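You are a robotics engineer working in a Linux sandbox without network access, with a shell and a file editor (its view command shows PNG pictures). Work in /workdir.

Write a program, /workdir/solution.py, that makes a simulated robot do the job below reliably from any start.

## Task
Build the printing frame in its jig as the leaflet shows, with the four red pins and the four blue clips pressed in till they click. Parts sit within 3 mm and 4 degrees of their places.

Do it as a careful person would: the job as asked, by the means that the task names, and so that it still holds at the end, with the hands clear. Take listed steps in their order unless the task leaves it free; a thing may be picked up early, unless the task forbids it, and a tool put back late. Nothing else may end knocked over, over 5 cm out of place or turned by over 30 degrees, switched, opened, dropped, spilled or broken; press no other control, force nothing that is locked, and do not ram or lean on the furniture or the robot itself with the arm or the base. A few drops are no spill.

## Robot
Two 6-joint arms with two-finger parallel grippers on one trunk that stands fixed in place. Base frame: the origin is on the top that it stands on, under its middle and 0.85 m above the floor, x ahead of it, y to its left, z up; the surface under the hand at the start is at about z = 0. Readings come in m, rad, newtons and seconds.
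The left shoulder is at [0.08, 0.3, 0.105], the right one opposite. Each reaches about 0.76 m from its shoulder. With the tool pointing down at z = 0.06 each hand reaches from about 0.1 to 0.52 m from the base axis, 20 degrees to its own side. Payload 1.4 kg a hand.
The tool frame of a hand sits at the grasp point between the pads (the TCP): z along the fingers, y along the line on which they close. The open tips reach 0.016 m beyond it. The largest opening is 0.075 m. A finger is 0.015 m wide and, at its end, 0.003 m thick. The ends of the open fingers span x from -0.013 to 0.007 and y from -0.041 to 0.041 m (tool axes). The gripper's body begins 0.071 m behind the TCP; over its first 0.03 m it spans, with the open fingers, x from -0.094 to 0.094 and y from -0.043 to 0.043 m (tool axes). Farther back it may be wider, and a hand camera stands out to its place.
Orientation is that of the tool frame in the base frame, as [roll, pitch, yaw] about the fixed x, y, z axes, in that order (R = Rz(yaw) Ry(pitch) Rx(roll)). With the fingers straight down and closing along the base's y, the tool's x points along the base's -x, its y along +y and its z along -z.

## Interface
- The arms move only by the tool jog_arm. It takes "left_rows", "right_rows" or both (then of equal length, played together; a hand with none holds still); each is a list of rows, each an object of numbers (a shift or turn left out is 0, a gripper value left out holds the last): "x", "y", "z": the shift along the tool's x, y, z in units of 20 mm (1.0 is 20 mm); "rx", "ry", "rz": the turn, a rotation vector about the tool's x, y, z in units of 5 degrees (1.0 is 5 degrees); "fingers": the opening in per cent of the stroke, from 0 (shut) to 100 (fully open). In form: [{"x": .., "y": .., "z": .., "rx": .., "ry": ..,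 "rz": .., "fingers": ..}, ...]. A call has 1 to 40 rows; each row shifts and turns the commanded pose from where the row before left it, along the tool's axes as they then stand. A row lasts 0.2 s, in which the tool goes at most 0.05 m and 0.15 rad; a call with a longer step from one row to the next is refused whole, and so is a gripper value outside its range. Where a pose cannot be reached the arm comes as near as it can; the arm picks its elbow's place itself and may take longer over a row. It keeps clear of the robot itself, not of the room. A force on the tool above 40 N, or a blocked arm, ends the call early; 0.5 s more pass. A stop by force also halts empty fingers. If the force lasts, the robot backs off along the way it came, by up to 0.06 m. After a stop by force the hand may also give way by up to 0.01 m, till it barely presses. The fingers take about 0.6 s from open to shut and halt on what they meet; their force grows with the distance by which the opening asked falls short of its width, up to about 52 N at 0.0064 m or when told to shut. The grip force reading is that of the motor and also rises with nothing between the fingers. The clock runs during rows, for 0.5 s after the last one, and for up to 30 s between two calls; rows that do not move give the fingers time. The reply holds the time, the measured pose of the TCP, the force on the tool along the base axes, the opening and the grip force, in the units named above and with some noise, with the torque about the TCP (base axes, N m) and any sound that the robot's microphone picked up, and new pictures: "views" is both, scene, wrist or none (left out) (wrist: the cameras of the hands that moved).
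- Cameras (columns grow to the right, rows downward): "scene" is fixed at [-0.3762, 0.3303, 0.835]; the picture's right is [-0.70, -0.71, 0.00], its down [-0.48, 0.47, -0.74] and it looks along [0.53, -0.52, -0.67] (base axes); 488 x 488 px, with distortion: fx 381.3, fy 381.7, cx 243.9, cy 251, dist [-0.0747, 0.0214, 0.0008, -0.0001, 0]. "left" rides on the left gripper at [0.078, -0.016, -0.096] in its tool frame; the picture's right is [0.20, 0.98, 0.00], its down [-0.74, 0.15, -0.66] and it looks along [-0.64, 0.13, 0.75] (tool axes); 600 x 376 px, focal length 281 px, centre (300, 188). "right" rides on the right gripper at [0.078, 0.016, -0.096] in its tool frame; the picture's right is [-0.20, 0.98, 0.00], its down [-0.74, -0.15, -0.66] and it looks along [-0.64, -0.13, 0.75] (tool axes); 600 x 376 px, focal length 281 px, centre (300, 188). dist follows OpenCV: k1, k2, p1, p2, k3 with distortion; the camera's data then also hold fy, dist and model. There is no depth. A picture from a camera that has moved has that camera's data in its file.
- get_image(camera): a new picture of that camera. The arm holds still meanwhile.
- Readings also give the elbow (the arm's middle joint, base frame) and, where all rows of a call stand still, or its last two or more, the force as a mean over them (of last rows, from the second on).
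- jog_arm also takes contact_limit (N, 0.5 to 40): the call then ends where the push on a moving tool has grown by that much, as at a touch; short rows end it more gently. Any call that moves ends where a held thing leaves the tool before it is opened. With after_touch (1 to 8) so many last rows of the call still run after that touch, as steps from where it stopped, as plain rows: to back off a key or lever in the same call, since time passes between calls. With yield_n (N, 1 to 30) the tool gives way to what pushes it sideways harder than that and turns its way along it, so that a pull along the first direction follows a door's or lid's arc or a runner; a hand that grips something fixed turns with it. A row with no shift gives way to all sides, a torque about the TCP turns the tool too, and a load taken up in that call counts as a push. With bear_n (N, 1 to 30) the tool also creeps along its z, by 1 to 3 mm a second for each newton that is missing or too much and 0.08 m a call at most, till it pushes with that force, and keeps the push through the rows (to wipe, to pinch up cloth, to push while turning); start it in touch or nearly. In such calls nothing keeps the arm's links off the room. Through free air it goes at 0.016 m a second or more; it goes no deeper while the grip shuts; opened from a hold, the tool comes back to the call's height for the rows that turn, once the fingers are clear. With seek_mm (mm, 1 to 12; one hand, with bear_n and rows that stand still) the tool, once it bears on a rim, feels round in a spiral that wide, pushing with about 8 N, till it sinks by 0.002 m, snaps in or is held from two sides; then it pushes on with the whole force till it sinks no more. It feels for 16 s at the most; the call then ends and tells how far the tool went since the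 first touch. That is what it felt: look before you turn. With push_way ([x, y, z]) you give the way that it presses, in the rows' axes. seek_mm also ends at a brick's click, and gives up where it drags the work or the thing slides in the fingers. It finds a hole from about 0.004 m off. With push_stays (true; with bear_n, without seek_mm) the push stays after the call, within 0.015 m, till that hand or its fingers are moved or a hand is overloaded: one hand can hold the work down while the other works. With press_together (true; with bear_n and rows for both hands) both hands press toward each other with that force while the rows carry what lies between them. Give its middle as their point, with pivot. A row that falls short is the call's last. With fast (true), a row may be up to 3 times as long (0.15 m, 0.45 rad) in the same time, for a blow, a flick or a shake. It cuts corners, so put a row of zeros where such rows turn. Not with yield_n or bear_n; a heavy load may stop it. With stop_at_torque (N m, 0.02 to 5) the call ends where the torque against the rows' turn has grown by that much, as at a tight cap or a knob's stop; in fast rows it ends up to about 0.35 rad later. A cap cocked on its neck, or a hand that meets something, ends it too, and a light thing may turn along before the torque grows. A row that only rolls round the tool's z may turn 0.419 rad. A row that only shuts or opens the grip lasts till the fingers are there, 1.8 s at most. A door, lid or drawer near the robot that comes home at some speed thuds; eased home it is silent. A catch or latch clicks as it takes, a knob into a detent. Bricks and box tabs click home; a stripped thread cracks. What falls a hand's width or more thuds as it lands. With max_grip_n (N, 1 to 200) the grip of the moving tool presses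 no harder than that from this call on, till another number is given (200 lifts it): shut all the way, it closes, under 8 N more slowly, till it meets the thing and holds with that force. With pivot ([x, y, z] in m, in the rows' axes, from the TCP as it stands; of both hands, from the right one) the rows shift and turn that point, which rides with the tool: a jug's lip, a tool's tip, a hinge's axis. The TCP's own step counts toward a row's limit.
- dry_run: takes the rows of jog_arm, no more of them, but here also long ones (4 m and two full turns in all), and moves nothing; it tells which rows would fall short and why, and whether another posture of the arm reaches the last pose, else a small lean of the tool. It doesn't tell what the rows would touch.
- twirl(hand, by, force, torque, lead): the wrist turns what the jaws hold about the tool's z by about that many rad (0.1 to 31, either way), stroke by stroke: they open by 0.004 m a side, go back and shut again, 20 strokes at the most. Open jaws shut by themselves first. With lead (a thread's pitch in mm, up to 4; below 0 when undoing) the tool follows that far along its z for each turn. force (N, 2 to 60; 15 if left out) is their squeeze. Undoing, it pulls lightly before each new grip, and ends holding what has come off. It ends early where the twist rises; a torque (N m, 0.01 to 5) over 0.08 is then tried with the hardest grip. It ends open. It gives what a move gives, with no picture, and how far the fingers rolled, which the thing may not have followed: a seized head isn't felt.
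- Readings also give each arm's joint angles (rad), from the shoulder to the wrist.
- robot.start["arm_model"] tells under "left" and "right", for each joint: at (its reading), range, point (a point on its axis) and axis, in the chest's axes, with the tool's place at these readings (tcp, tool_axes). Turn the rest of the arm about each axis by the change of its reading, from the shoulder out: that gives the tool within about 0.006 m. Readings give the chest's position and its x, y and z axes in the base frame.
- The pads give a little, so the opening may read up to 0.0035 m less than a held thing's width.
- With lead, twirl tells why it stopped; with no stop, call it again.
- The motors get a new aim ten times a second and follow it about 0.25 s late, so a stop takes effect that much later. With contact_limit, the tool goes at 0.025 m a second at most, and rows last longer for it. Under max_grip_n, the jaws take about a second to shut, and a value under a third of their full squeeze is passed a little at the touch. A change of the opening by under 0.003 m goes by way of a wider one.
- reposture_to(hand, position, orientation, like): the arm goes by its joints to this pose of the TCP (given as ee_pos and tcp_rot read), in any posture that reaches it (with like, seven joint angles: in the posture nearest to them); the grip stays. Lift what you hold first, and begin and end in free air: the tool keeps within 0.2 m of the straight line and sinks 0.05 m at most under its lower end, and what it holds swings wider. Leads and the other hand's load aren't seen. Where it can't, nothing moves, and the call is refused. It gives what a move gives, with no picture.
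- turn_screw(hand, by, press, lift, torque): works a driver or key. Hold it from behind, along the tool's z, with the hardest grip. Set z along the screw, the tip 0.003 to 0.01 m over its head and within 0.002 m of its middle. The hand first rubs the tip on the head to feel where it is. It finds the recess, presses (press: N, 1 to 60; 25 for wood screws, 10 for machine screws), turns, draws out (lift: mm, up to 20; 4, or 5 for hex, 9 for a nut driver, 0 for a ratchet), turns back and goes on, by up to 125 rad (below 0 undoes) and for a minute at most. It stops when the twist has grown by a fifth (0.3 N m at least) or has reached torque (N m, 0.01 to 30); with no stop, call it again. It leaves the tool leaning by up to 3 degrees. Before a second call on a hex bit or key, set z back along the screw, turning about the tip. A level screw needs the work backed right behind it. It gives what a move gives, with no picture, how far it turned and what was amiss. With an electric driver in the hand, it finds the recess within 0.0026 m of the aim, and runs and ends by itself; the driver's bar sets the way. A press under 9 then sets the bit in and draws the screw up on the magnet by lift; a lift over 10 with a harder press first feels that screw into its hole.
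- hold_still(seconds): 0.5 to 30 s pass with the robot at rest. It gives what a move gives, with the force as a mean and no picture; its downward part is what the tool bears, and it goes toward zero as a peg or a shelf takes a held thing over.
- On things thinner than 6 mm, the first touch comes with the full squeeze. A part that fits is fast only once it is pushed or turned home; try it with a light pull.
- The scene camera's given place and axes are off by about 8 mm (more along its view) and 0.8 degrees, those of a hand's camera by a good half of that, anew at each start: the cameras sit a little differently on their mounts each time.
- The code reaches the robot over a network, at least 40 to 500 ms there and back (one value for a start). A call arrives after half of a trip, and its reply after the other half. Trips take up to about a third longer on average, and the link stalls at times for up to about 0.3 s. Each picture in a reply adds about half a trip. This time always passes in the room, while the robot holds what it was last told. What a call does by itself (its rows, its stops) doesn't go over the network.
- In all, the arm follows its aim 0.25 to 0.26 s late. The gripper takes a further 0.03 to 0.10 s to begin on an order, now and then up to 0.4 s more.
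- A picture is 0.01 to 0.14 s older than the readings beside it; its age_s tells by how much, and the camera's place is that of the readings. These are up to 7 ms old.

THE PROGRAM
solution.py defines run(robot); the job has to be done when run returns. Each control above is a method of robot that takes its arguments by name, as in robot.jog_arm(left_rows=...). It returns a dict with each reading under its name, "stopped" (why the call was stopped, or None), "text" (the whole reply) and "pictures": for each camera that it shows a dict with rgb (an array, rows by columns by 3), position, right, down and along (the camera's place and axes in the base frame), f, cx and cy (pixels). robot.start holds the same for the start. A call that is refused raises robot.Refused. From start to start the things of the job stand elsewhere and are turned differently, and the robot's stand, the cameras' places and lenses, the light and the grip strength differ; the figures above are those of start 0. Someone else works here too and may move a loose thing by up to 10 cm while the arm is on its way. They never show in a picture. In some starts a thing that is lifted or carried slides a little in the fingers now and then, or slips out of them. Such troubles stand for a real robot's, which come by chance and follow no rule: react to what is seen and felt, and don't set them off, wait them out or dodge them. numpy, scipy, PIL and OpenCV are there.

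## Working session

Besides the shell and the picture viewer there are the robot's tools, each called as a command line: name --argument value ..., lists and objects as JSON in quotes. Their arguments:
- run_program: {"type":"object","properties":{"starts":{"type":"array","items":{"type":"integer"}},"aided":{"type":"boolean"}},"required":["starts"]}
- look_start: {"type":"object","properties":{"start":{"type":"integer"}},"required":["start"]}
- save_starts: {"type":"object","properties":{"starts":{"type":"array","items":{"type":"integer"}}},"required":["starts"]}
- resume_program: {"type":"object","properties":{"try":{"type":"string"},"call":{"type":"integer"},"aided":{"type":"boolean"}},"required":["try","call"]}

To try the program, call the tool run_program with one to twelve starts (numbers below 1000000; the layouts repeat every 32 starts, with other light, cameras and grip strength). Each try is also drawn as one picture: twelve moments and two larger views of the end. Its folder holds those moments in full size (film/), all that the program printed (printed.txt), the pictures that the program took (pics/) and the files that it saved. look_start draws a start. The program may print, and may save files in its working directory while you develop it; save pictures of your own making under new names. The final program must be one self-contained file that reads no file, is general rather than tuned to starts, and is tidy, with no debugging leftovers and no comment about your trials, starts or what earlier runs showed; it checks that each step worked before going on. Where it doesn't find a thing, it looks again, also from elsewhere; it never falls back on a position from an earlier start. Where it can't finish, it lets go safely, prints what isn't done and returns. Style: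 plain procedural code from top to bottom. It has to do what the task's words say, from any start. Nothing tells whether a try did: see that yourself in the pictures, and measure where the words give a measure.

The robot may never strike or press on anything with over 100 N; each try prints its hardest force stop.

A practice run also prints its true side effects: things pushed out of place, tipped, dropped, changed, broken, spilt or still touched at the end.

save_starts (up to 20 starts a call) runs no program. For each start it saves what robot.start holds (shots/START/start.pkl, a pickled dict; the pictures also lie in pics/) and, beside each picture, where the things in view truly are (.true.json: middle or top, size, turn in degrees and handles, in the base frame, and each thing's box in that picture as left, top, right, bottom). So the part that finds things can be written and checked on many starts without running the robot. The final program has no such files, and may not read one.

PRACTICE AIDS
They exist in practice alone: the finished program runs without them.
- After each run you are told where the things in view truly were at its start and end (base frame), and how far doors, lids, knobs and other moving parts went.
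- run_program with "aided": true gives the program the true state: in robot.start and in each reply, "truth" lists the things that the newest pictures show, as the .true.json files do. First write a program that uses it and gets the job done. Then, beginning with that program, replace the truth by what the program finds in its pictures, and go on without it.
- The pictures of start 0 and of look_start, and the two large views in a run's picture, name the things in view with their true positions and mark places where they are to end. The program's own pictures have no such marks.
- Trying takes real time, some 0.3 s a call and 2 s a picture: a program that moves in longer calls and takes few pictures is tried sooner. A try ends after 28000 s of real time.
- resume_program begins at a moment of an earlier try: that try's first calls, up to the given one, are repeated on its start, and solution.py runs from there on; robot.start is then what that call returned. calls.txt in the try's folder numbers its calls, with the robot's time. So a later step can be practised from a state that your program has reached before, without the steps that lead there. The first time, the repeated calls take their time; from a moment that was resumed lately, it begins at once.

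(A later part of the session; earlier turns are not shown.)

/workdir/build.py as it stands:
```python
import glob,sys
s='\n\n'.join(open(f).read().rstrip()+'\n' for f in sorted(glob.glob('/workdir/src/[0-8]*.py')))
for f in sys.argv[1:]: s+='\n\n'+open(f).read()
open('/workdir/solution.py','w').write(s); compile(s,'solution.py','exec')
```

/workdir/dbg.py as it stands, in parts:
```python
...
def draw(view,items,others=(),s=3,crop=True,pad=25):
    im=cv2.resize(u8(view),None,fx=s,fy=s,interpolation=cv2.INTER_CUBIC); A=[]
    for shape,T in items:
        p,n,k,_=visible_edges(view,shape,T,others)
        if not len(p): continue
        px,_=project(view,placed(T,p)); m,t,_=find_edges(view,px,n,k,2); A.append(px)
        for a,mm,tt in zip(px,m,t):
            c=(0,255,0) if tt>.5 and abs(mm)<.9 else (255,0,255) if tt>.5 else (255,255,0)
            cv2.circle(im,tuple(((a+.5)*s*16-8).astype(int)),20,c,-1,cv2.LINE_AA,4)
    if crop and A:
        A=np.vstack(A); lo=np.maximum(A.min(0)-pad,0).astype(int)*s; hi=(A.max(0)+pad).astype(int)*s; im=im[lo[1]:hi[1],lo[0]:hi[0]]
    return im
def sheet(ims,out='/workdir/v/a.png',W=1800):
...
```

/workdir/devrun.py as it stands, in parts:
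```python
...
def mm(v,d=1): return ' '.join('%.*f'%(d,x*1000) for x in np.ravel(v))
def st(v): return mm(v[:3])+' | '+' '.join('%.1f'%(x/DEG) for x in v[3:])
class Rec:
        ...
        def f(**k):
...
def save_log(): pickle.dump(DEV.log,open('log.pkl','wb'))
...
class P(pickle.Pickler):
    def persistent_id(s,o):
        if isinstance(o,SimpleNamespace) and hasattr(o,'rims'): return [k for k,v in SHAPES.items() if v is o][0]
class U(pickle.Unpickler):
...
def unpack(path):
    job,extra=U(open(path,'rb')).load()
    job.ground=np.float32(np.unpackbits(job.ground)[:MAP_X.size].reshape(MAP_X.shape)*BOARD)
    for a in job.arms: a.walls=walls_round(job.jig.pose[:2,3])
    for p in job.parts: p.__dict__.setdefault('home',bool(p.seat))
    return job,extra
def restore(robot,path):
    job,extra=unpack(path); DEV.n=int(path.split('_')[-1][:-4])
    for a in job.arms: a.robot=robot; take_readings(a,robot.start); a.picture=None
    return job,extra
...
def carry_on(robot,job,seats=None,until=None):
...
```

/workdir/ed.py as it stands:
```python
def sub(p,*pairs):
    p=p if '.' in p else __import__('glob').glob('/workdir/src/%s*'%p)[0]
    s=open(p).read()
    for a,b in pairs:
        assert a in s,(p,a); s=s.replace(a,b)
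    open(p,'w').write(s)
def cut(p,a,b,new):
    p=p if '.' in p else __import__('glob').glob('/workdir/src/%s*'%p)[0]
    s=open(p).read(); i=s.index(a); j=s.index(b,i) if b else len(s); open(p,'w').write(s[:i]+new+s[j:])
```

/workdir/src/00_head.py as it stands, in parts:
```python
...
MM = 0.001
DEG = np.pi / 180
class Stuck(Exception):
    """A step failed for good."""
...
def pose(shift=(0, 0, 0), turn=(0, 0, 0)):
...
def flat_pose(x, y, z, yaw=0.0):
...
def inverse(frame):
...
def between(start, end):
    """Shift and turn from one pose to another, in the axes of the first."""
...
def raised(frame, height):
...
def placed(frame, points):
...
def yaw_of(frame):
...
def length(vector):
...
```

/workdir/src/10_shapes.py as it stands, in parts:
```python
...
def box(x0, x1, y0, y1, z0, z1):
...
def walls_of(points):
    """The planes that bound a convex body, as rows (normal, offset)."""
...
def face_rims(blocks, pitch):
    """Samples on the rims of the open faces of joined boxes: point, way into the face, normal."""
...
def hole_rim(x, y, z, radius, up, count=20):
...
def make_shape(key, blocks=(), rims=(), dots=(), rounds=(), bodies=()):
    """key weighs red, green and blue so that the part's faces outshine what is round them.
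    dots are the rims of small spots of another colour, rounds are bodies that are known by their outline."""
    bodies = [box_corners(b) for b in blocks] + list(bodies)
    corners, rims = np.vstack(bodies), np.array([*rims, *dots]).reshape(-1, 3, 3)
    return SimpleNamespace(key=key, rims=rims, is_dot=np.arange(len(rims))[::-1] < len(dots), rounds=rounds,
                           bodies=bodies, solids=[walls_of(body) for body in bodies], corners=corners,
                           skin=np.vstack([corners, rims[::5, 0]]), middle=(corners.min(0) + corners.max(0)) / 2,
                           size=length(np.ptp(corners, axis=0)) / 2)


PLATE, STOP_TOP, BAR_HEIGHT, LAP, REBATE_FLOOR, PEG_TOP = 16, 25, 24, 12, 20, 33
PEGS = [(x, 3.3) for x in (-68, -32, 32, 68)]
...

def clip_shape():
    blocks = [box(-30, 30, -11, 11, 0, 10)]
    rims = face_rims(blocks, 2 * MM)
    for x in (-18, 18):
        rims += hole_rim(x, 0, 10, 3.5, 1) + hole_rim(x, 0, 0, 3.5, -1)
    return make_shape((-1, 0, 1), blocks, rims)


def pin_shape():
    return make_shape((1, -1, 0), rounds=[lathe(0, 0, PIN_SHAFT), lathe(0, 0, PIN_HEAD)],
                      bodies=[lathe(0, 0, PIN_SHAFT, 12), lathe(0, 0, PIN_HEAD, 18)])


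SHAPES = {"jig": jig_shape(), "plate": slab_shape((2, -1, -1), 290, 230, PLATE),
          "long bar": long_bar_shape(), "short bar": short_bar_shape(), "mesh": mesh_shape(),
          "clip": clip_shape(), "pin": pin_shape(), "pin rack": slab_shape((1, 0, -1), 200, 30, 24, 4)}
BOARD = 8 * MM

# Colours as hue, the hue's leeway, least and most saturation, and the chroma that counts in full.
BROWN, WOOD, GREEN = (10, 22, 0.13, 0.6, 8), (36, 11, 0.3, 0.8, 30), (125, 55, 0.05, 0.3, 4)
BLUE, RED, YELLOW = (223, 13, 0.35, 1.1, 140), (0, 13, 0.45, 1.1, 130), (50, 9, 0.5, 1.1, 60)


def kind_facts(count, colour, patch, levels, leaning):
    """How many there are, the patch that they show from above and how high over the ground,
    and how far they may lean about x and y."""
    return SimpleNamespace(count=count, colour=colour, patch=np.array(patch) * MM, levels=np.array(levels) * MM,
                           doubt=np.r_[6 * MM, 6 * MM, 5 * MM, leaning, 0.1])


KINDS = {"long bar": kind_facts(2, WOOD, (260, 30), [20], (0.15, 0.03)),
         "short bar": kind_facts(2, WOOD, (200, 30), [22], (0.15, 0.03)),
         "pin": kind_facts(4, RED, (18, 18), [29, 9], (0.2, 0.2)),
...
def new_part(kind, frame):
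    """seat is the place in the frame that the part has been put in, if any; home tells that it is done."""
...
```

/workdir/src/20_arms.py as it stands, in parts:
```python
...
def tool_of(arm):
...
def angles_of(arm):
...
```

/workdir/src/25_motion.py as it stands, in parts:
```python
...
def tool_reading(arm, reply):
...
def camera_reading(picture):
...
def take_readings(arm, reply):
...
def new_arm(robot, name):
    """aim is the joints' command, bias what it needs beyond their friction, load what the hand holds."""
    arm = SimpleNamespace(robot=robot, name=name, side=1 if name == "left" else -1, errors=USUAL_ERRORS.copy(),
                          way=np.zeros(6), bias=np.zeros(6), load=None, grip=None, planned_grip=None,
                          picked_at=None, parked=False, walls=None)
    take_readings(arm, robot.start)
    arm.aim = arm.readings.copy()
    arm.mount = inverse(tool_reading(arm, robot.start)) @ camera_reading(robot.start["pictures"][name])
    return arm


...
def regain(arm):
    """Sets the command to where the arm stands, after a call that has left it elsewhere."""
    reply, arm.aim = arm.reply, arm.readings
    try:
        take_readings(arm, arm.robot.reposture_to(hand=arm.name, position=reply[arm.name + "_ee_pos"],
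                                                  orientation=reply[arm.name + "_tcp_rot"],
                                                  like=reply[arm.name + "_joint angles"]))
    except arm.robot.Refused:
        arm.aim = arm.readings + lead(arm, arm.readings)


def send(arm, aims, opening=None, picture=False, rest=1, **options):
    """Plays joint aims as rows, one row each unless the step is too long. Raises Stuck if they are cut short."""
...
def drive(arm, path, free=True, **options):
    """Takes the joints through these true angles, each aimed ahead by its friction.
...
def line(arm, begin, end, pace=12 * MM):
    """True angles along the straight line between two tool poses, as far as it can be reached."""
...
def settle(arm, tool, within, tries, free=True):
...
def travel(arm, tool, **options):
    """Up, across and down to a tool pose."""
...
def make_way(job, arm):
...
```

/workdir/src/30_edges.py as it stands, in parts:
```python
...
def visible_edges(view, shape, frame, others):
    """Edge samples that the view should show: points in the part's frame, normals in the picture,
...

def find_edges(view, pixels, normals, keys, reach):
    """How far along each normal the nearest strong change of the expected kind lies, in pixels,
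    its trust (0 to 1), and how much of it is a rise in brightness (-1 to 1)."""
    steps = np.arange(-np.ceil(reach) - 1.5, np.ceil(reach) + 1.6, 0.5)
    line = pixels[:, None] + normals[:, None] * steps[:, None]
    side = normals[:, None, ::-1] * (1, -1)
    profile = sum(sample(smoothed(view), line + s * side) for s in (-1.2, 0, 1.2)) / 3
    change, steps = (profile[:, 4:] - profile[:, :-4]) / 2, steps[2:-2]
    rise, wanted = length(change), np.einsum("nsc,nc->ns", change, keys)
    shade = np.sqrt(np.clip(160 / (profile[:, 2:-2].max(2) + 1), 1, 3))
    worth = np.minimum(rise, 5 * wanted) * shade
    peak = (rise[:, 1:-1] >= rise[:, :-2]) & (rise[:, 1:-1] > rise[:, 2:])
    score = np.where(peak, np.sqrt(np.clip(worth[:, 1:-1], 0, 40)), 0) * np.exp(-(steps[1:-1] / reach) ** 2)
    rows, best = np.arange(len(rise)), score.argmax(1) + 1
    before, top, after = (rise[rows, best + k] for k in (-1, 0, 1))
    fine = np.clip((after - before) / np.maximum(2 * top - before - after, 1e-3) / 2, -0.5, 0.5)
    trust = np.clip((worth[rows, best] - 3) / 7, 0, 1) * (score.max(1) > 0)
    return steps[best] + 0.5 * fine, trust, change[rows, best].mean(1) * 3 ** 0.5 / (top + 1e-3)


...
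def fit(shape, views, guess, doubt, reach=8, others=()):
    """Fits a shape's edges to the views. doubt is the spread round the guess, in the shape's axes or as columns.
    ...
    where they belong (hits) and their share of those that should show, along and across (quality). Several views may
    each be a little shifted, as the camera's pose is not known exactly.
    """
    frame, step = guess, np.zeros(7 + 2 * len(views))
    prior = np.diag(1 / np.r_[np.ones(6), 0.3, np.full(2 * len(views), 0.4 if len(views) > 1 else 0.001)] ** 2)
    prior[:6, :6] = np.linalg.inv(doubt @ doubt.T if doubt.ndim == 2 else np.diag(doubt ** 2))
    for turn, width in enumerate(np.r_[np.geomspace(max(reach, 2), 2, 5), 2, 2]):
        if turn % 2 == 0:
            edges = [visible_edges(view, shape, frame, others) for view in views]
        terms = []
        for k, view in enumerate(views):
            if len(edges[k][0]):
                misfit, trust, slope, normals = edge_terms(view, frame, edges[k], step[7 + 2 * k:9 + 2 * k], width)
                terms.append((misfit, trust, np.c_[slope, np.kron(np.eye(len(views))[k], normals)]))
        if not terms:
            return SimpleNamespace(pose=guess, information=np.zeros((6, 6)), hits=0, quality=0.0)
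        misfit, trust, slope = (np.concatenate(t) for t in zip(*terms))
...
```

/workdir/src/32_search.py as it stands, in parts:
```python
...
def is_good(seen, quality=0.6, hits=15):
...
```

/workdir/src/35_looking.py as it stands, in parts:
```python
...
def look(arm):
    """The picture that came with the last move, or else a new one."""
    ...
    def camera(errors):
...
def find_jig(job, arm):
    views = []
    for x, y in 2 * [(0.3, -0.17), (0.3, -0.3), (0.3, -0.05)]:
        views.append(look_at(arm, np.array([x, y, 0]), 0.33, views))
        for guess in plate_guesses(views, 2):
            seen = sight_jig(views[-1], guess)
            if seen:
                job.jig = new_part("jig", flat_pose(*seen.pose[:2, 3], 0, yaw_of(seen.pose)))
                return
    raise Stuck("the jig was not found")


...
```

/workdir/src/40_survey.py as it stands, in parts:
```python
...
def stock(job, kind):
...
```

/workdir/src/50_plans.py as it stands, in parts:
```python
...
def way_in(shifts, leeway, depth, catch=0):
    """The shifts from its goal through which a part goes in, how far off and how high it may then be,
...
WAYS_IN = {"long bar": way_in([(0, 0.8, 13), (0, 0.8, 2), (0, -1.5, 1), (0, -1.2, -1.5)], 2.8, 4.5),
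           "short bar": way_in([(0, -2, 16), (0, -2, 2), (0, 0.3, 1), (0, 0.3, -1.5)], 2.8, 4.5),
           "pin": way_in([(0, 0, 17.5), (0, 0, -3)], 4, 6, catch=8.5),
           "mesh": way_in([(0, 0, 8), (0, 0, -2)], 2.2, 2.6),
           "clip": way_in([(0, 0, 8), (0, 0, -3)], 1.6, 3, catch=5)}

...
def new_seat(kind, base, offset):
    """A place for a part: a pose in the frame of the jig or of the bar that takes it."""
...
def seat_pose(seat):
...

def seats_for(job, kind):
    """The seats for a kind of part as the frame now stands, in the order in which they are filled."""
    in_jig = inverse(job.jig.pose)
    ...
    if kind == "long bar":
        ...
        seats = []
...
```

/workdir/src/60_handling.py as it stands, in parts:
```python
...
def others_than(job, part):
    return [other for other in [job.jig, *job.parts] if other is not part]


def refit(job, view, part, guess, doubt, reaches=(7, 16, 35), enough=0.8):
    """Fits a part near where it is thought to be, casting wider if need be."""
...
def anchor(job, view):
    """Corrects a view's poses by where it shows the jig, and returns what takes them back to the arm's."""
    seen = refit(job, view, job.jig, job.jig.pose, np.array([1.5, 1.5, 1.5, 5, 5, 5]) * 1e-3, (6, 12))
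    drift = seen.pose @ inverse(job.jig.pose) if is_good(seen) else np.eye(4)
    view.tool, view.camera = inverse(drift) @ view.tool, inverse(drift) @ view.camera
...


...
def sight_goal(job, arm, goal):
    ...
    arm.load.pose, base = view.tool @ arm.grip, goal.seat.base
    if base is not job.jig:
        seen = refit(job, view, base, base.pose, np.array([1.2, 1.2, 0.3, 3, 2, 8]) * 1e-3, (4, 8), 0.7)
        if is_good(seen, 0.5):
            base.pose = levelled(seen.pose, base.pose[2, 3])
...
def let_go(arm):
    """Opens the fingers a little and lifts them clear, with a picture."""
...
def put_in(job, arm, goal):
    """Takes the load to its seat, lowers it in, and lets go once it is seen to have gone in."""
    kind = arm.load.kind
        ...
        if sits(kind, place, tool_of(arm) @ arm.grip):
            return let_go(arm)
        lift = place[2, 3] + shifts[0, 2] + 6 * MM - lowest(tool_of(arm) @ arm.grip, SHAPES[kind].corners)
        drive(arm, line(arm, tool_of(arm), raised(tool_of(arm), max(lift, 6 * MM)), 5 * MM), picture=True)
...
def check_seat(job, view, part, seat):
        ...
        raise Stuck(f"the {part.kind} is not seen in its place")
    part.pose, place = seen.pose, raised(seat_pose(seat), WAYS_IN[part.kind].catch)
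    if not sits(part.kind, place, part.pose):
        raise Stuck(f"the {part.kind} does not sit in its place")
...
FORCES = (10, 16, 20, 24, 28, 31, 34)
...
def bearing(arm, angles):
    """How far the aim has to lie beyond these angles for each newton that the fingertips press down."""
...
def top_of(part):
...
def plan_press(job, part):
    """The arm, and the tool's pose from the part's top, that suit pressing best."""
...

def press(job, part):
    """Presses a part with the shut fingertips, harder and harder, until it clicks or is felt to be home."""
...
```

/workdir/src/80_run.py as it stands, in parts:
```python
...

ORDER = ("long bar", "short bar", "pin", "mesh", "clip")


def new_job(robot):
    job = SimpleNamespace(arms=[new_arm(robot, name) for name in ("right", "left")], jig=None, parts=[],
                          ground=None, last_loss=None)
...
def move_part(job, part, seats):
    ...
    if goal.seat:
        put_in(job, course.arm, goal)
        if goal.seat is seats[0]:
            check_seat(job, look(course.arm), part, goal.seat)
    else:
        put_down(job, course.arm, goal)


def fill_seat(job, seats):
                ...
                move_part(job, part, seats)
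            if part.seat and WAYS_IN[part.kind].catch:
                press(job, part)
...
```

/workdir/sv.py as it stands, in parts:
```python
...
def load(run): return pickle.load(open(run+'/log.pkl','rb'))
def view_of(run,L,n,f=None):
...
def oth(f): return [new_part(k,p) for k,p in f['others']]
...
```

```bash
cd /workdir; grep "^44[89]\|^45[0-3]" runs/020_start1/trace.txt | cut -c1-170; python3 - <<'E'
import pickle,numpy as np
np.set_printoptions(precision=3,suppress=True,linewidth=170)
L=pickle.load(open('runs/020_start1/log.pkl','rb'))
for e in L:
    if e[0]=='call' and 448<=e[1]<=452:
        print(e[1],e[2],e[4]['right_joint angles'],len(e[3].get('right_rows',[])))
        if e[1]==451: print(e[4]['text'][:600]); print(np.array([[r.get(k,0) for k in('x','y','z','rx','ry','rz')] for r in e[3]['right_rows']]))
s=pickle.load(open('shots/1/start.pkl','rb'))
print([j['range'] for j in s['arm_model']['right']['joints']] if 'joints' in s['arm_model']['right'] else s['arm_model']['right'])
E
```

```text
449 1114s   drive l 42 err -3.2 0.3 -0.5 | 0.0 -0.5 0.3 dq 0 4 -10 -4 -0 5 bias -1 1 -8 3 -4 -3 way +-+-++
450 1120s   drive r 22 err 3.4 -9.4 7.5 | -0.1 0.7 0.7 dq -14 50 -58 23 -2 -5 bias 4 -10 15 -10 -1 3 way +-+-+-
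450 1120s   fit clip pic 450 q0.98/137 2.8 0.4 -0.0 | -0.6 -0.4 0.1
450 1120s plan clip 521 -499 10 tilt 6 right cost 4.4 g 24 tooltilt 22 open 38 2
451 1122s SHORT  as far as the arm can: row 3 (row 3: joint 4 at its end (1 is at the shoulder); short by 0.004 m and 0.0 rad)
452 1123s STUCK the right arm was stopped: it could not follow
452 1123s plan clip 611 -372 2 tilt 2 right cost 6.9 g 98 tooltilt 28 open 38 2
453 1127s   drive r 18 err 1.3 1.2 -0.6 | 0.2 0.3 0.0 dq 3 2 -5 9 -3 4 bias 3 -11 16 -12 -1 2 way +-+--+
453 1127s   fit clip pic 453 q0.99/140 -2.4 0.0 1.9 | 2.3 0.4 -0.0
453 1127s plan clip 613 -372 4 tilt 0 right cost 6.0 g 96 tooltilt 28 open 38 2
448 jog_arm [-1.297, 0.086, 0.0, 1.319, 1.251, 1.557, -0.003] 0
449 jog_arm [-1.297, 0.086, 0.0, 1.319, 1.251, 1.557, -0.003] 0
450 jog_arm [-0.459, 0.885, 0.0, 0.801, 1.129, 1.318, -0.611] 27
451 jog_arm [-0.459, 1.054, 0.0, 0.342, 1.386, 1.318, -0.611] 15
t: 1121.7
left_ee_pos: [0.1442, 0.6363, 0.2278]
left_tcp_rot: [3.06, 0.464, -1.916]
left_force: [0.0, 1.6, 0.3]
left_torque: [-0.03, -0.04, 0.01]
left_finger_gap: 0.0218
left_finger_force: 0.1
left_joint angles: [-1.293, 0.087, 0.0, 1.344, 1.241, 1.623, -0.061]
left_elbow: [0.0721, 0.341, 0.3679]
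right_ee_pos: [0.5441, -0.52, 0.0986]
right_tcp_rot: [-3.131, 0.436, -2.941]
right_force: [-3.4, 0.8, -0.1]
right_torque: [-0.04, -0.05, -0.03]
right_finger_gap: 0.0381
right_finger_force: 0.2
right_joint angles: [-0.459, 1.054, 0.0, 0.342, 1.386, 1.318, -0.611]
right_elbow: [0.2839, -0.411, 0.2361]
r
[[ 0.551  0.024  1.084 -0.575  0.809  0.274]
 [-0.382  0.031 -0.891 -0.001  0.001  0.   ]
 [-0.188  0.017 -0.444 -0.001  0.001  0.   ]
 [-0.59  -0.297 -1.263  0.567 -0.737 -0.153]
 [ 0.171 -0.222 -0.05   0.443  0.254 -0.054]
 [-0.04   0.181  0.015  0.058 -0.048  0.308]
 [-0.021  0.131  0.018  0.064 -0.054 -0.084]
 [-0.004  0.134  0.018  0.057 -0.049 -0.04 ]
 [ 0.006  0.093  0.013  0.039 -0.034 -0.052]
 [-0.001  0.041  0.006  0.005 -0.018 -0.018]
 [ 0.096  0.013  0.199 -0.     0.     0.   ]
 [ 0.231  0.03   0.481 -0.     0.     0.   ]
 [ 0.23   0.029  0.48  -0.     0.     0.   ]
 [ 0.095  0.012  0.199 -0.     0.     0.   ]
 [ 0.     0.     0.     0.     0.     0.   ]]
452 reposture_to [-0.461, 1.07, 0.0, 0.344, 1.393, 1.318, -0.611] 0
{'at': [-1.08717, 0.39514, 0.0, 1.38684, 1.37811, 1.57481, -1.06779], 'range': [[-2.58309, 3.01942], [-1.53589, 2.05949], [0.0, 0.0], [0.03491, 3.05433], [-1.53589, 1.53589], [0.03491, 3.10669], [-2.05949, 2.05949]], 'point': [[0.06, -0.3, -0.0409], [0.0693, -0.3177, 0.0], [0.0693, -0.3177, 0.0], [0.1166, -0.4077, 0.2437], [0.2338, -0.6309, 0.251], [0.2515, -0.6646, 0.1763], [0.2327, -0.6292, 0.1418]], 'axis': [[0.0, 0.0, 1.0], [0.8853, 0.465, 0.0], [0.0, 0.0, 0.0], [0.8853, 0.465, 0.0], [0.8853, 0.465, 0.0], [-0.4649, 0.8852, 0.0185], [-0.0121, 0.0145, -0.9998]], 'slides': [False, False, False, False, False, False, False], 'tcp': [0.1871, -0.6264, 0.0113], 'tool_axes': [[-0.9997, 0.0193, 0.0124], [0.0194, 0.9997, 0.0142], [-0.0121, 0.0145, -0.9998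]]}
```

```bash
cd /workdir; for r in runs/01[6-9]* runs/020*; do echo $r; grep " drive" $r/trace.txt | awk '{for(i=1;i<=NF;i++) if($i=="dq"){m=0; for(k=1;k<=6;k++){v=$(i+k); if(v<0)v=-v; if(v>m)m=v}; if(m>24) print}}' | cut -c1-130 | head -12; done
```

```text
runs/016_start0
runs/016_start1
17 96s   drive r 17 err -0.6 -1.6 2.9 | -0.2 -0.2 -0.0 dq -2 30 -48 23 1 1 bias -1 -6 9 -5 1 2 way ++-++-
18 102s   drive r 21 err -0.9 7.5 1.7 | -1.9 -0.3 -1.1 dq -3 0 4 36 -0 1 bias -1 -6 8 -9 1 1 way +-++-+
31 184s   drive r 31 err 2.6 -9.2 -3.0 | 1.9 0.7 1.4 dq 5 18 -39 -19 -1 5 bias -0 -13 18 -5 -0 3 way -+----
179 555s   drive r 8 err -0.1 0.3 -11.4 | 0.2 -0.1 0.1 dq 2 -16 -31 47 -4 3 bias 7 -5 3 -5 -4 6 way +++-++
199 581s   drive r 9 err 0.2 0.1 -12.0 | -0.6 0.3 -0.1 dq -6 -17 -32 48 12 -8 bias 5 -6 6 -9 -4 7 way -++-+-
206 592s   drive r 9 err 0.2 -0.2 -12.3 | -0.5 0.1 -0.3 dq -4 -19 -31 47 9 -9 bias 5 -6 6 -10 -3 5 way -++-+-
237 644s   drive r 8 err 1.0 -0.7 -12.2 | -0.3 0.2 0.5 dq -2 -13 -26 37 6 6 bias 1 -6 1 -7 -3 4 way +++---
259 672s   drive r 9 err 1.0 -0.2 -12.3 | -0.2 0.1 -0.1 dq 1 -9 -34 41 3 -1 bias 1 -4 -1 -3 -4 6 way +++--+
294 793s   drive r 57 err 2.3 0.5 -4.0 | -0.1 -0.4 0.3 dq -7 -21 26 -7 8 -2 bias -2 -8 8 -4 -2 2 way +-+-+-
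runs/016_start12
runs/017_start1
runs/018_start1
runs/019_start1
327 859s   drive r 35 err -5.3 4.6 -4.1 | -0.1 -1.0 -0.4 dq 15 4 -25 3 -5 7 bias 0 -6 11 -7 -2 2 way ---++-
615 1673s   drive l 26 err -4.1 0.4 1.2 | -0.2 0.1 -0.1 dq -0 20 -25 7 3 -2 bias -5 2 9 -16 1 -7 way ++-++-
runs/020_start1
450 1120s   drive r 22 err 3.4 -9.4 7.5 | -0.1 0.7 0.7 dq -14 50 -58 23 -2 -5 bias 4 -10 15 -10 -1 3 way +-+-+-
501 1216s   drive r 11 err -2.3 6.9 1.0 | -1.5 -0.6 -0.7 dq -2 -3 6 27 2 -2 bias 2 -2 1 -2 0 2 way +-++--
```

```bash
cd /workdir; python3 - <<'E'
from ed import *
sub('10',('''    return SimpleNamespace(key=key, rims=rims, is_dot=np.arange(len(rims))[::-1] < len(dots), rounds=rounds,
                           bodies=bodies, solids=[walls_of(body) for body in bodies], corners=corners,
                           skin=np.vstack([corners, rims[::5, 0]]), middle=(corners.min(0) + corners.max(0)) / 2,
                           size=length(np.ptp(corners, axis=0)) / 2)
''','''    shape = SimpleNamespace(key=key, rims=rims, is_dot=np.arange(len(rims))[::-1] < len(dots), rounds=rounds,
                            bodies=bodies, solids=[walls_of(body) for body in bodies], corners=corners,
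                            skin=np.vstack([corners, rims[::5, 0]]), middle=(corners.min(0) + corners.max(0)) / 2,
                            size=length(np.ptp(corners, axis=0)) / 2)
    shape.pieces = [(shape, np.eye(4))]
    return shape
'''),
('''BOARD = 8 * MM
''','''BOARD = 8 * MM


def places(turns, spots):
    return [flat_pose(0, 0, PLATE * MM, turn * DEG) @ pose(np.multiply(spot, MM)) for turn in turns for spot in spots]


# Where the parts belong, in the jig's axes and in the leaflet's order. Once pinned, the frame is one body.
PLACES = {"long bar": places((0, 180), [(0, -85, 0)]),
          "short bar": places((90, 270), [(0, -115, 0)]),
          "pin": places((0, 180), [(-115, -85, 2), (115, -85, 2)]),
          "mesh": places([0], [(0, 0, REBATE_FLOOR)]),
          "clip": places((0, 180), [(x, -85 + PEGS[0][1], BAR_HEIGHT) for x in (-50, 50)])}
IN_FRAME = ("long bar", "short bar", "pin")
SHAPES["frame"] = SimpleNamespace(pieces=[(SHAPES[kind], place) for kind in IN_FRAME for place in PLACES[kind]])
'''))
sub('30',('''def find_edges(''','''def edges_of_pieces(view, shape, frame, others):
    """The visible edges of all of a shape's pieces, in the shape's frame."""
    pieces, edges = [SimpleNamespace(shape=piece, pose=frame @ offset) for piece, offset in shape.pieces], []
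    for piece, (_, offset) in zip(pieces, shape.pieces):
        points, *rest = visible_edges(view, piece.shape, piece.pose, [*(p for p in pieces if p is not piece), *others])
        edges.append((placed(offset, points), *rest))
    return [np.concatenate(values) for values in zip(*edges)]


def find_edges('''),("edges = [visible_edges(view, shape, frame, others) for view in views]","edges = [edges_of_pieces(view, shape, frame, others) for view in views]"))
sub('25',('''    arm.aim = arm.readings.copy()
    arm.mount = inverse(tool_reading(arm, robot.start)) @ camera_reading(robot.start["pictures"][name])
''','''    arm.mount = inverse(tool_reading(arm, robot.start)) @ camera_reading(robot.start["pictures"][name])
    regain(arm)
'''),('''    """Sets the command to where the arm stands, after a call that has left it elsewhere."""''','''    """Sets the command to where the arm stands, when it is not known."""'''))
cut('50','def seats_for',None,'''def pinned_frame(job):
    """The frame as one body, where its bars were last seen. Its parts take their poses from it."""
    in_jig, bars = inverse(job.jig.pose), [stock(job, kind) for kind in ("short bar", "long bar")]
    x, y = (np.mean([(in_jig @ bar.pose)[k, 3] for bar in bars[k]]) for k in (0, 1))
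    yaw = np.mean([np.arctan(np.tan(yaw_of(in_jig @ bar.pose))) for bar in bars[1]])
    frame = new_part("frame", job.jig.pose @ flat_pose(x, y, 0, yaw))
    for part in (part for kind in IN_FRAME for part in stock(job, kind)):
        part.pose = min((frame.pose @ place for place in PLACES[part.kind]), key=lambda p: length((p - part.pose)[:3, 3]))
    return frame


def seats_for(job, kind):
    """The seats for a kind of part as the frame now stands, in the order in which they are filled."""
    if kind == "long bar":
        seats = [new_seat(kind, job.jig, place @ pose((0, -0.8 * MM, 0))) for place in PLACES[kind]]
    elif kind == "short bar":
        holes = np.vstack([placed(inverse(job.jig.pose) @ bar.pose, [(x * MM, 0, 0) for x in (-115, 115)])
                           for bar in stock(job, "long bar")])
        seats = []
        for side in (1, -1):
            first, last = sorted(holes[holes[:, 0] * side > 0], key=lambda hole: hole[1] * side)
            frame = flat_pose(*(first + last)[:2] / 2, PLATE * MM, np.arctan2(*(last - first)[1::-1]))
            seats.append(new_seat(kind, job.jig, frame @ pose((0, -0.3 * MM, 0))))
    elif kind == "pin":
        seats = [new_seat(kind, bar, pose((x * MM, 0, 2 * MM))) for bar in stock(job, "short bar") for x in (-85, 85)]
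    else:
        job.work = pinned_frame(job)
        seats = [new_seat(kind, job.work, place) for place in PLACES[kind]]
    return sorted(seats, key=lambda seat: seat_pose(seat)[1, 3] - 0.3 * seat_pose(seat)[0, 3])
''')
sub('50',('''way_in([(0, 0, 8), (0, 0, -3)], 1.6, 3, catch=5)''','''way_in([(0, 0, 7), (0, 0, -3)], 2.2, 2.5, catch=6)'''))
sub('60',('''    return [other for other in [job.jig, *job.parts] if other is not part]''','''    return [other for other in [job.jig, *job.parts]
            if other is not part and not (part.kind == "frame" and other.kind in IN_FRAME)]'''),
('''by where it shows the jig, and returns''','''by where it shows the work, and returns'''),
('''refit(job, view, job.jig, job.jig.pose, np.array([1.5, 1.5, 1.5, 5, 5, 5]) * 1e-3, (6, 12))
    drift = seen.pose @ inverse(job.jig.pose) if''','''refit(job, view, job.work, job.work.pose, np.array([1.5, 1.5, 1.5, 5, 5, 5]) * 1e-3, (6, 12), 0.7)
    drift = seen.pose @ inverse(job.work.pose) if'''),
('''    if base is not job.jig:
        seen = refit(job, view, base, base.pose, np.array([1.2, 1.2, 0.3, 3, 2, 8]) * 1e-3, (4, 8), 0.7)
        if is_good(seen, 0.5):''','''    if base is not job.work:
        seen = refit(job, view, base, base.pose, np.array([1.2, 1.2, 0.3, 3, 2, 8]) * 1e-3, (4, 8), 0.7)
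        if is_good(seen, 0.5) and length(between(base.pose, seen.pose)[:3]) < 5 * MM:'''),
('''    """Takes the load to its seat, lowers it in, and lets go once it is seen to have gone in."""''','''    """Takes the load to its seat and lowers it in until it is seen to have gone in."""'''),
('''            return let_go(arm)
''','''            return
'''),
('''    part.pose, place = seen.pose, raised(seat_pose(seat), WAYS_IN[part.kind].catch)
''','''    part.pose, place = seen.pose, raised(seat_pose(seat), WAYS_IN[part.kind].catch * (not part.home))
'''))
cut('60','def press(job, part):',None,'''def bear_down(arm, forces):
    """Pushes down with each force in turn, up to the one after a click, and eases off. Tells whether it clicked."""
    touching, per_newton, clicked = arm.aim, bearing(arm, angles_of(arm)), False
    for force in forces:
        send(arm, list(np.linspace(arm.aim, touching + force * per_newton, 3)[1:]), rest=2)
        if clicked:
            break
        clicked = "snap" in str(arm.reply.get("heard"))
    send(arm, list(np.linspace(arm.aim, touching + 3 * per_newton, 5)[1:]))
    return clicked


def press(job, part):
    """Presses a part with the shut fingertips, harder and harder, until it clicks or is felt to be home."""
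    arm, press_pose = plan_press(job, part)
    make_way(job, arm)
    travel(arm, raised(top_of(part) @ press_pose, 16 * MM), opening=0, picture=True)
    drift = anchor(job, look(arm))
    tool = drift @ top_of(part) @ press_pose
    home = tool[2, 3] - part.pose[2, 3] + seat_pose(part.seat)[2, 3]
    settle(arm, raised(tool, 6 * MM), 1.2 * MM, 4)
    drive(arm, line(arm, tool_of(arm), raised(tool, -3 * MM), 3 * MM), free=False)
    clicked = bear_down(arm, FORCES)
    height = tool_of(arm)[2, 3] - home
    drive(arm, line(arm, tool_of(arm), raised(tool, 25 * MM), 6 * MM), free=False)
    if not clicked and height > 0.3 * WAYS_IN[part.kind].catch:
        raise Stuck(f"the {part.kind} did not click")
    part.pose, part.home = raised(part.pose, seat_pose(part.seat)[2, 3] - part.pose[2, 3]), True
''')
sub('35',('''                job.jig = new_part("jig"''','''                job.jig = job.work = new_part("jig"'''))
sub('80',('''jig=None, parts=[],''','''jig=None, work=None, parts=[],'''),
('''ORDER = ("long bar", "short bar", "pin", "mesh", "clip")


''',''),
('''        put_in(job, course.arm, goal)
        if goal.seat is seats[0]:
''','''        put_in(job, course.arm, goal)
        if goal.seat is seats[0] and WAYS_IN[part.kind].catch:
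            part.home = bear_down(course.arm, FORCES[:5])
        let_go(course.arm)
        if goal.seat is seats[0]:
'''),
('''            if part.seat and WAYS_IN[part.kind].catch:''','''            if part.seat and WAYS_IN[part.kind].catch and not part.home:'''),
("ORDER","PLACES"))
sub('devrun.py',("ORDER","PLACES"),("hasattr(o,'rims')","hasattr(o,'pieces')"),
("    for p in job.parts: p.__dict__","    job.__dict__.setdefault('work',job.jig)\n    for p in job.parts: p.__dict__"),
("take_readings(a,robot.start); a.picture=None","take_readings(a,robot.start); regain(a); a.bias*=0; a.picture=None"))
sub('sv.py',("visible_edges(","edges_of_pieces("))
sub('dbg.py',("visible_edges(","edges_of_pieces("))
E
cat > x5.py <<'E'
def run(robot):
    robot=Rec(robot)
    try:
        job,seats=restore(robot,'/workdir/runs/020_start1/ck_447.pkl')
        carry_on(robot,job,None)
    finally: save_log()
E
cat > t15.py <<'E'
from sv import *
import time
run='runs/020_start1'; L=load(run)
exec(open('devrun.py').read().split('def wrap')[0])
job,_=unpack(run+'/ck_447.pkl'); seats=seats_for(job,'clip'); ims=[]
print(job.work.pose[:3,3], between(job.jig.pose,job.work.pose))
for n in (429,437,461,462,465,467,473,475,488,507,511,521,534):
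    v=view_of(run,L,n); f=[e[3] for e in L if e[0]=='fit' and e[1]==n]
    o=[new_part(k,p) for k,p in f[-1]['others'] if k not in IN_FRAME] if f else []
    if n<440: o=[job.jig,new_part('mesh',f[0]['pose'])]
    t=time.time(); s=fit(SHAPES['frame'],[v],job.work.pose,np.array([1.5,1.5,1.5,5,5,5])*1e-3,6,o)
    c=[e['pose'] for e in f if e['kind']=='clip']
    print(n,'q%.2f/%d'%(s.quality,s.hits),st(between(job.work.pose,s.pose)),'%.2fs'%(time.time()-t), 'clip', st(between(s.pose@seats[0].offset,c[0])) if c else '')
    if n in(429,465,473,511): ims.append(draw(v,[(SHAPES['frame'],s.pose)],o,1.5,False))
sheet(ims)
E
export OMP_NUM_THREADS=1; python3 t15.py
```

```text
[ 0.2999 -0.0513  0.    ] [-0.0002  0.0007  0.      0.      0.      0.0001]
429 q0.84/68 -0.5 0.3 -0.5 | 0.1 0.1 -0.1 0.07s clip 
437 q0.67/96 0.2 -0.4 -1.0 | 0.0 0.2 -0.2 0.06s clip 
461 q0.72/202 1.5 -0.6 0.5 | 0.1 -0.1 -0.1 0.08s clip -1.9 0.5 26.6 | 0.5 -1.6 179.7
462 q0.72/189 1.4 -0.3 -0.4 | 0.3 -0.1 -0.1 0.09s clip 0.5 -0.5 15.7 | -0.4 2.8 -179.5
465 q0.69/191 0.8 -0.0 -0.4 | 0.3 -0.1 -0.1 0.09s clip 1.2 0.2 4.7 | 0.5 -0.3 -179.9
467 q0.69/175 1.7 -0.1 0.0 | 0.2 -0.2 0.0 0.08s clip 6.5 1.4 12.7 | 0.5 -0.7 179.9
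473 q0.69/169 1.2 0.1 -0.5 | 0.3 -0.2 -0.1 0.08s clip 8.7 -0.1 7.0 | 0.4 0.9 179.5
475 q0.54/190 1.4 -0.3 0.5 | 0.1 -0.2 -0.1 0.08s clip 9.0 0.1 5.5 | -1.2 -0.5 179.8
488 q0.76/185 0.4 -1.1 -1.3 | 0.2 -0.1 -0.1 0.07s clip 
507 q0.56/160 0.1 -0.7 -0.2 | 0.0 0.1 -0.1 0.08s clip 8.0 0.2 27.0 | -0.5 0.2 -0.1
511 q0.55/116 0.1 -0.5 -0.8 | 0.1 0.1 0.1 0.07s clip 7.6 -3.0 7.2 | 0.0 -0.1 -1.1
521 q0.75/131 0.0 -1.2 -1.0 | 0.1 0.1 0.0 0.07s clip -15.8 -0.1 7.4 | 0.3 -0.2 0.2
534 q0.87/183 -0.9 -1.6 -1.9 | -0.0 0.1 -0.1 0.07s clip -14.3 0.8 14.4 | -1.3 -1.3 1.4
```

View /workdir/v/a.png

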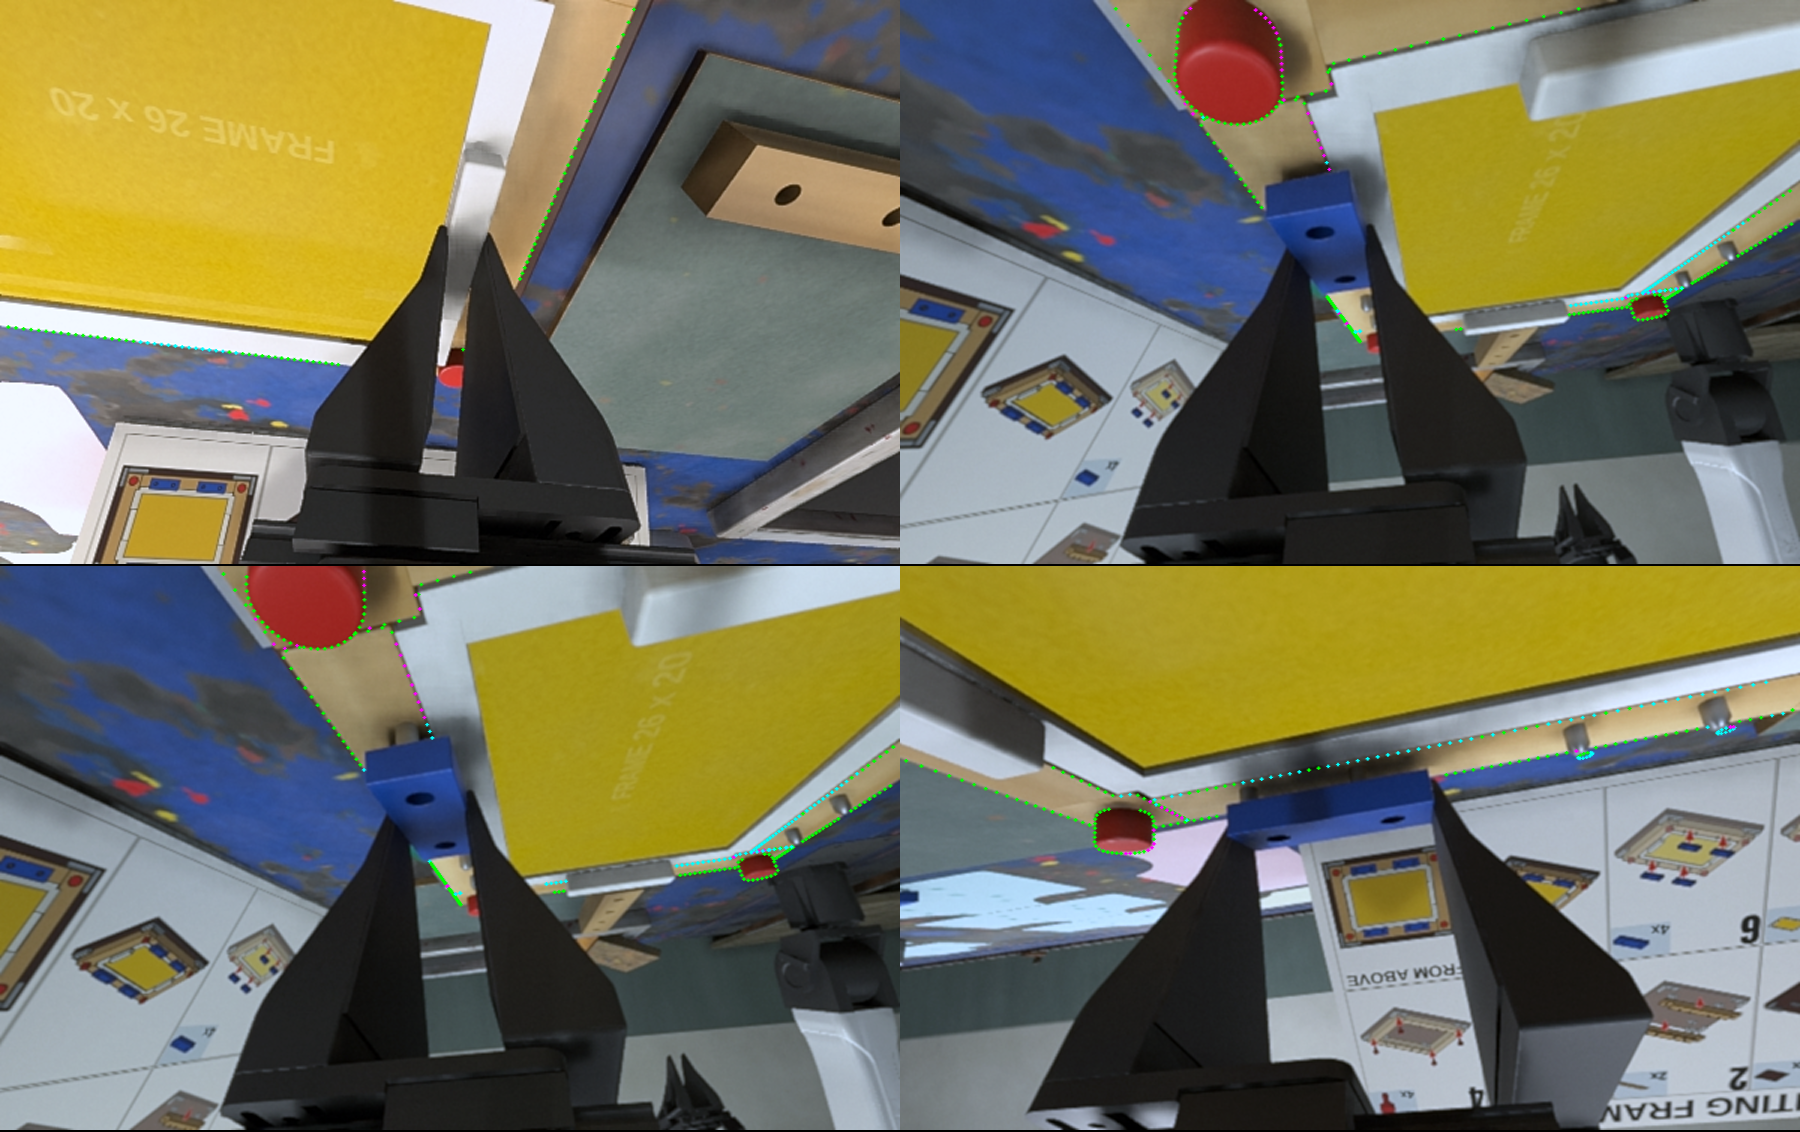

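```bash
cd /workdir; cat > t15.py <<'E'
from sv import *
import time
run='runs/020_start1'; L=load(run)
exec(open('devrun.py').read().split('def wrap')[0])
job,_=unpack(run+'/ck_447.pkl'); seats=seats_for(job,'clip'); ims=[]
TF=flat_pose(.3125,-.0504,0,yaw_of(job.work.pose)); print(yaw_of(TF)/DEG)
D=[]
for n in (461,462,465,466,467,473,475,500,502,506,507,508,511,512,513,514,521,523,525,526,532,533,534,535,539,541):
    v=view_of(run,L,n); f=[e[3] for e in L if e[0]=='fit' and e[1]==n]
    c=[e['pose'] for e in f if e['kind']=='clip'][0]; fc=[e for e in f if e['kind']=='clip'][0]
    v.tool,v.camera=fc['tool'],fc['camera']
    o=[new_part(k,p) for k,p in fc['others'] if k not in IN_FRAME]
    s=fit(SHAPES['frame'],[v],job.work.pose,np.array([1.5,1.5,1.5,5,5,5])*1e-3,6,o+[new_part('clip',c)])
    T=[t for e in L if e[0]=='call' and e[1]==n for t in e[4]['truth'] if 'clip' in t['name'] and t['centre'][1]>-.2][0]
    D.append((n,v,c,s.pose,np.array(T['centre']),fc))
base=SHAPES['clip'].rims.copy(); nh=80
for sh in (0,.1,.2,.3,.4):
    r=base.copy(); r[:-nh,0]+=sh*MM*(r[:-nh,1]-r[:-nh,2]); SHAPES['clip'].rims=r; E=[];Q=[]
    for n,v,c,F,t,fc in D:
        s=fit(SHAPES['clip'],[v],c,np.array([3,3,3,50,50,50])*1e-3,3,oth(fc))
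        if s.quality<.7: continue
        e=placed(TF@inverse(F)@s.pose,(0,0,.005))-t; los=placed(s.pose,(0,0,.005))-v.camera[:3,3]
        E.append(np.r_[e,e@los/length(los)]); Q.append(s.quality)
    E=np.array(E)*1e3; print(sh,len(E),'mean',E.mean(0),'sd',E.std(0),np.mean(Q))
E
export OMP_NUM_THREADS=1; python3 t15.py
```

```text
89.69685116274579
0 23 mean [ 0.8443  0.1774 -1.0438  1.7113] sd [0.6938 1.2861 0.6994 0.9699] 0.8970671015143254
0.1 24 mean [ 0.4725 -0.0845 -0.6227  0.9379] sd [0.6167 0.895  0.4964 0.7586] 0.9091581470312914
0.2 24 mean [ 0.2998 -0.0471 -0.5001  0.7574] sd [0.9159 0.9319 0.6867 1.0524] 0.9746791975973682
0.3 24 mean [ 0.2998 -0.0471 -0.5001  0.7574] sd [0.9159 0.9319 0.6867 1.0524] 0.9746791975973682
0.4 24 mean [ 0.2998 -0.0471 -0.5001  0.7574] sd [0.9159 0.9319 0.6867 1.0524] 0.9746791975973682
```

```bash
cd /workdir; python3 - <<'E'
from ed import *
cut('t15.py','base=SHAPES','    for n,v,c,F','''for sh,sz in ((0,0),(.1,.1),(.2,.2),(.3,.3),(.2,0),(.3,0),(.4,0),(.4,.2)):
    blocks=[box(-30+sh,30-sh,-11+sh,11-sh,sz,10-sz)]; rims=face_rims(blocks,2*MM)
    for x in (-18,18): rims+=hole_rim(x,0,10-sz,3.5,1)
    SHAPES['clip']=make_shape((-1,0,1),blocks,rims); E=[];Q=[]
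''')
sub('t15.py',("print(sh,","print(sh,sz,"))
E
export OMP_NUM_THREADS=1; python3 t15.py
```

```text
89.69685116274579
0 0 23 mean [ 0.8443  0.1774 -1.0438  1.7113] sd [0.6938 1.2861 0.6994 0.9699] 0.8970671015143254
0.1 0.1 24 mean [ 0.3679 -0.0885 -0.5095  0.7607] sd [0.5693 0.8314 0.5131 0.7414] 0.9044663411602244
0.2 0.2 25 mean [-0.2194 -0.3217  0.0836 -0.2852] sd [0.8405 0.5185 0.5313 0.7959] 0.9019571439857188
0.3 0.3 25 mean [-0.6248 -0.5773  0.5892 -1.1537] sd [0.8762 0.6118 0.5445 0.7134] 0.898577624953357
0.2 0 25 mean [ 0.306  -0.164  -0.412   0.6243] sd [1.0779 0.7861 0.6284 1.1497] 0.8786921126640596
0.3 0 25 mean [ 0.1538 -0.3477 -0.1419  0.1926] sd [1.2814 0.636  0.6882 1.3765] 0.8709340265608287
0.4 0 25 mean [ 0.0057 -0.5359  0.1475 -0.2546] sd [1.4585 0.6141 0.8604 1.648 ] 0.8719442439039707
0.4 0.2 25 mean [-0.7223 -0.6487  0.7263 -1.3799] sd [1.006  0.6842 0.7314 0.9185] 0.897964302039334
```

```bash
cd /workdir; python3 - <<'E'
from ed import *
cut('10','def clip_shape','def pin_shape','''def clip_shape():
    """Its rounded edges make it look a little smaller than 60 x 22 x 10 mm."""
    blocks = [box(-29.83, 29.83, -10.83, 10.83, 0.17, 9.83)]
    rims = face_rims(blocks, 2 * MM)
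    for x in (-18, 18):
        rims += hole_rim(x, 0, 9.83, 3.5, 1) + hole_rim(x, 0, 0.17, 3.5, -1)
    return make_shape((-1, 0, 1), blocks, rims)


''')
sub('60',("pose(-1)","") if 0 else ("if is_good(seen) else np.eye(4)","if is_good(seen, 0.45, 40) else np.eye(4)"))
sub('80',("FORCES[:5]","FORCES"))
E
python3 build.py devrun.py x5.py
```

```text
(no output)
```

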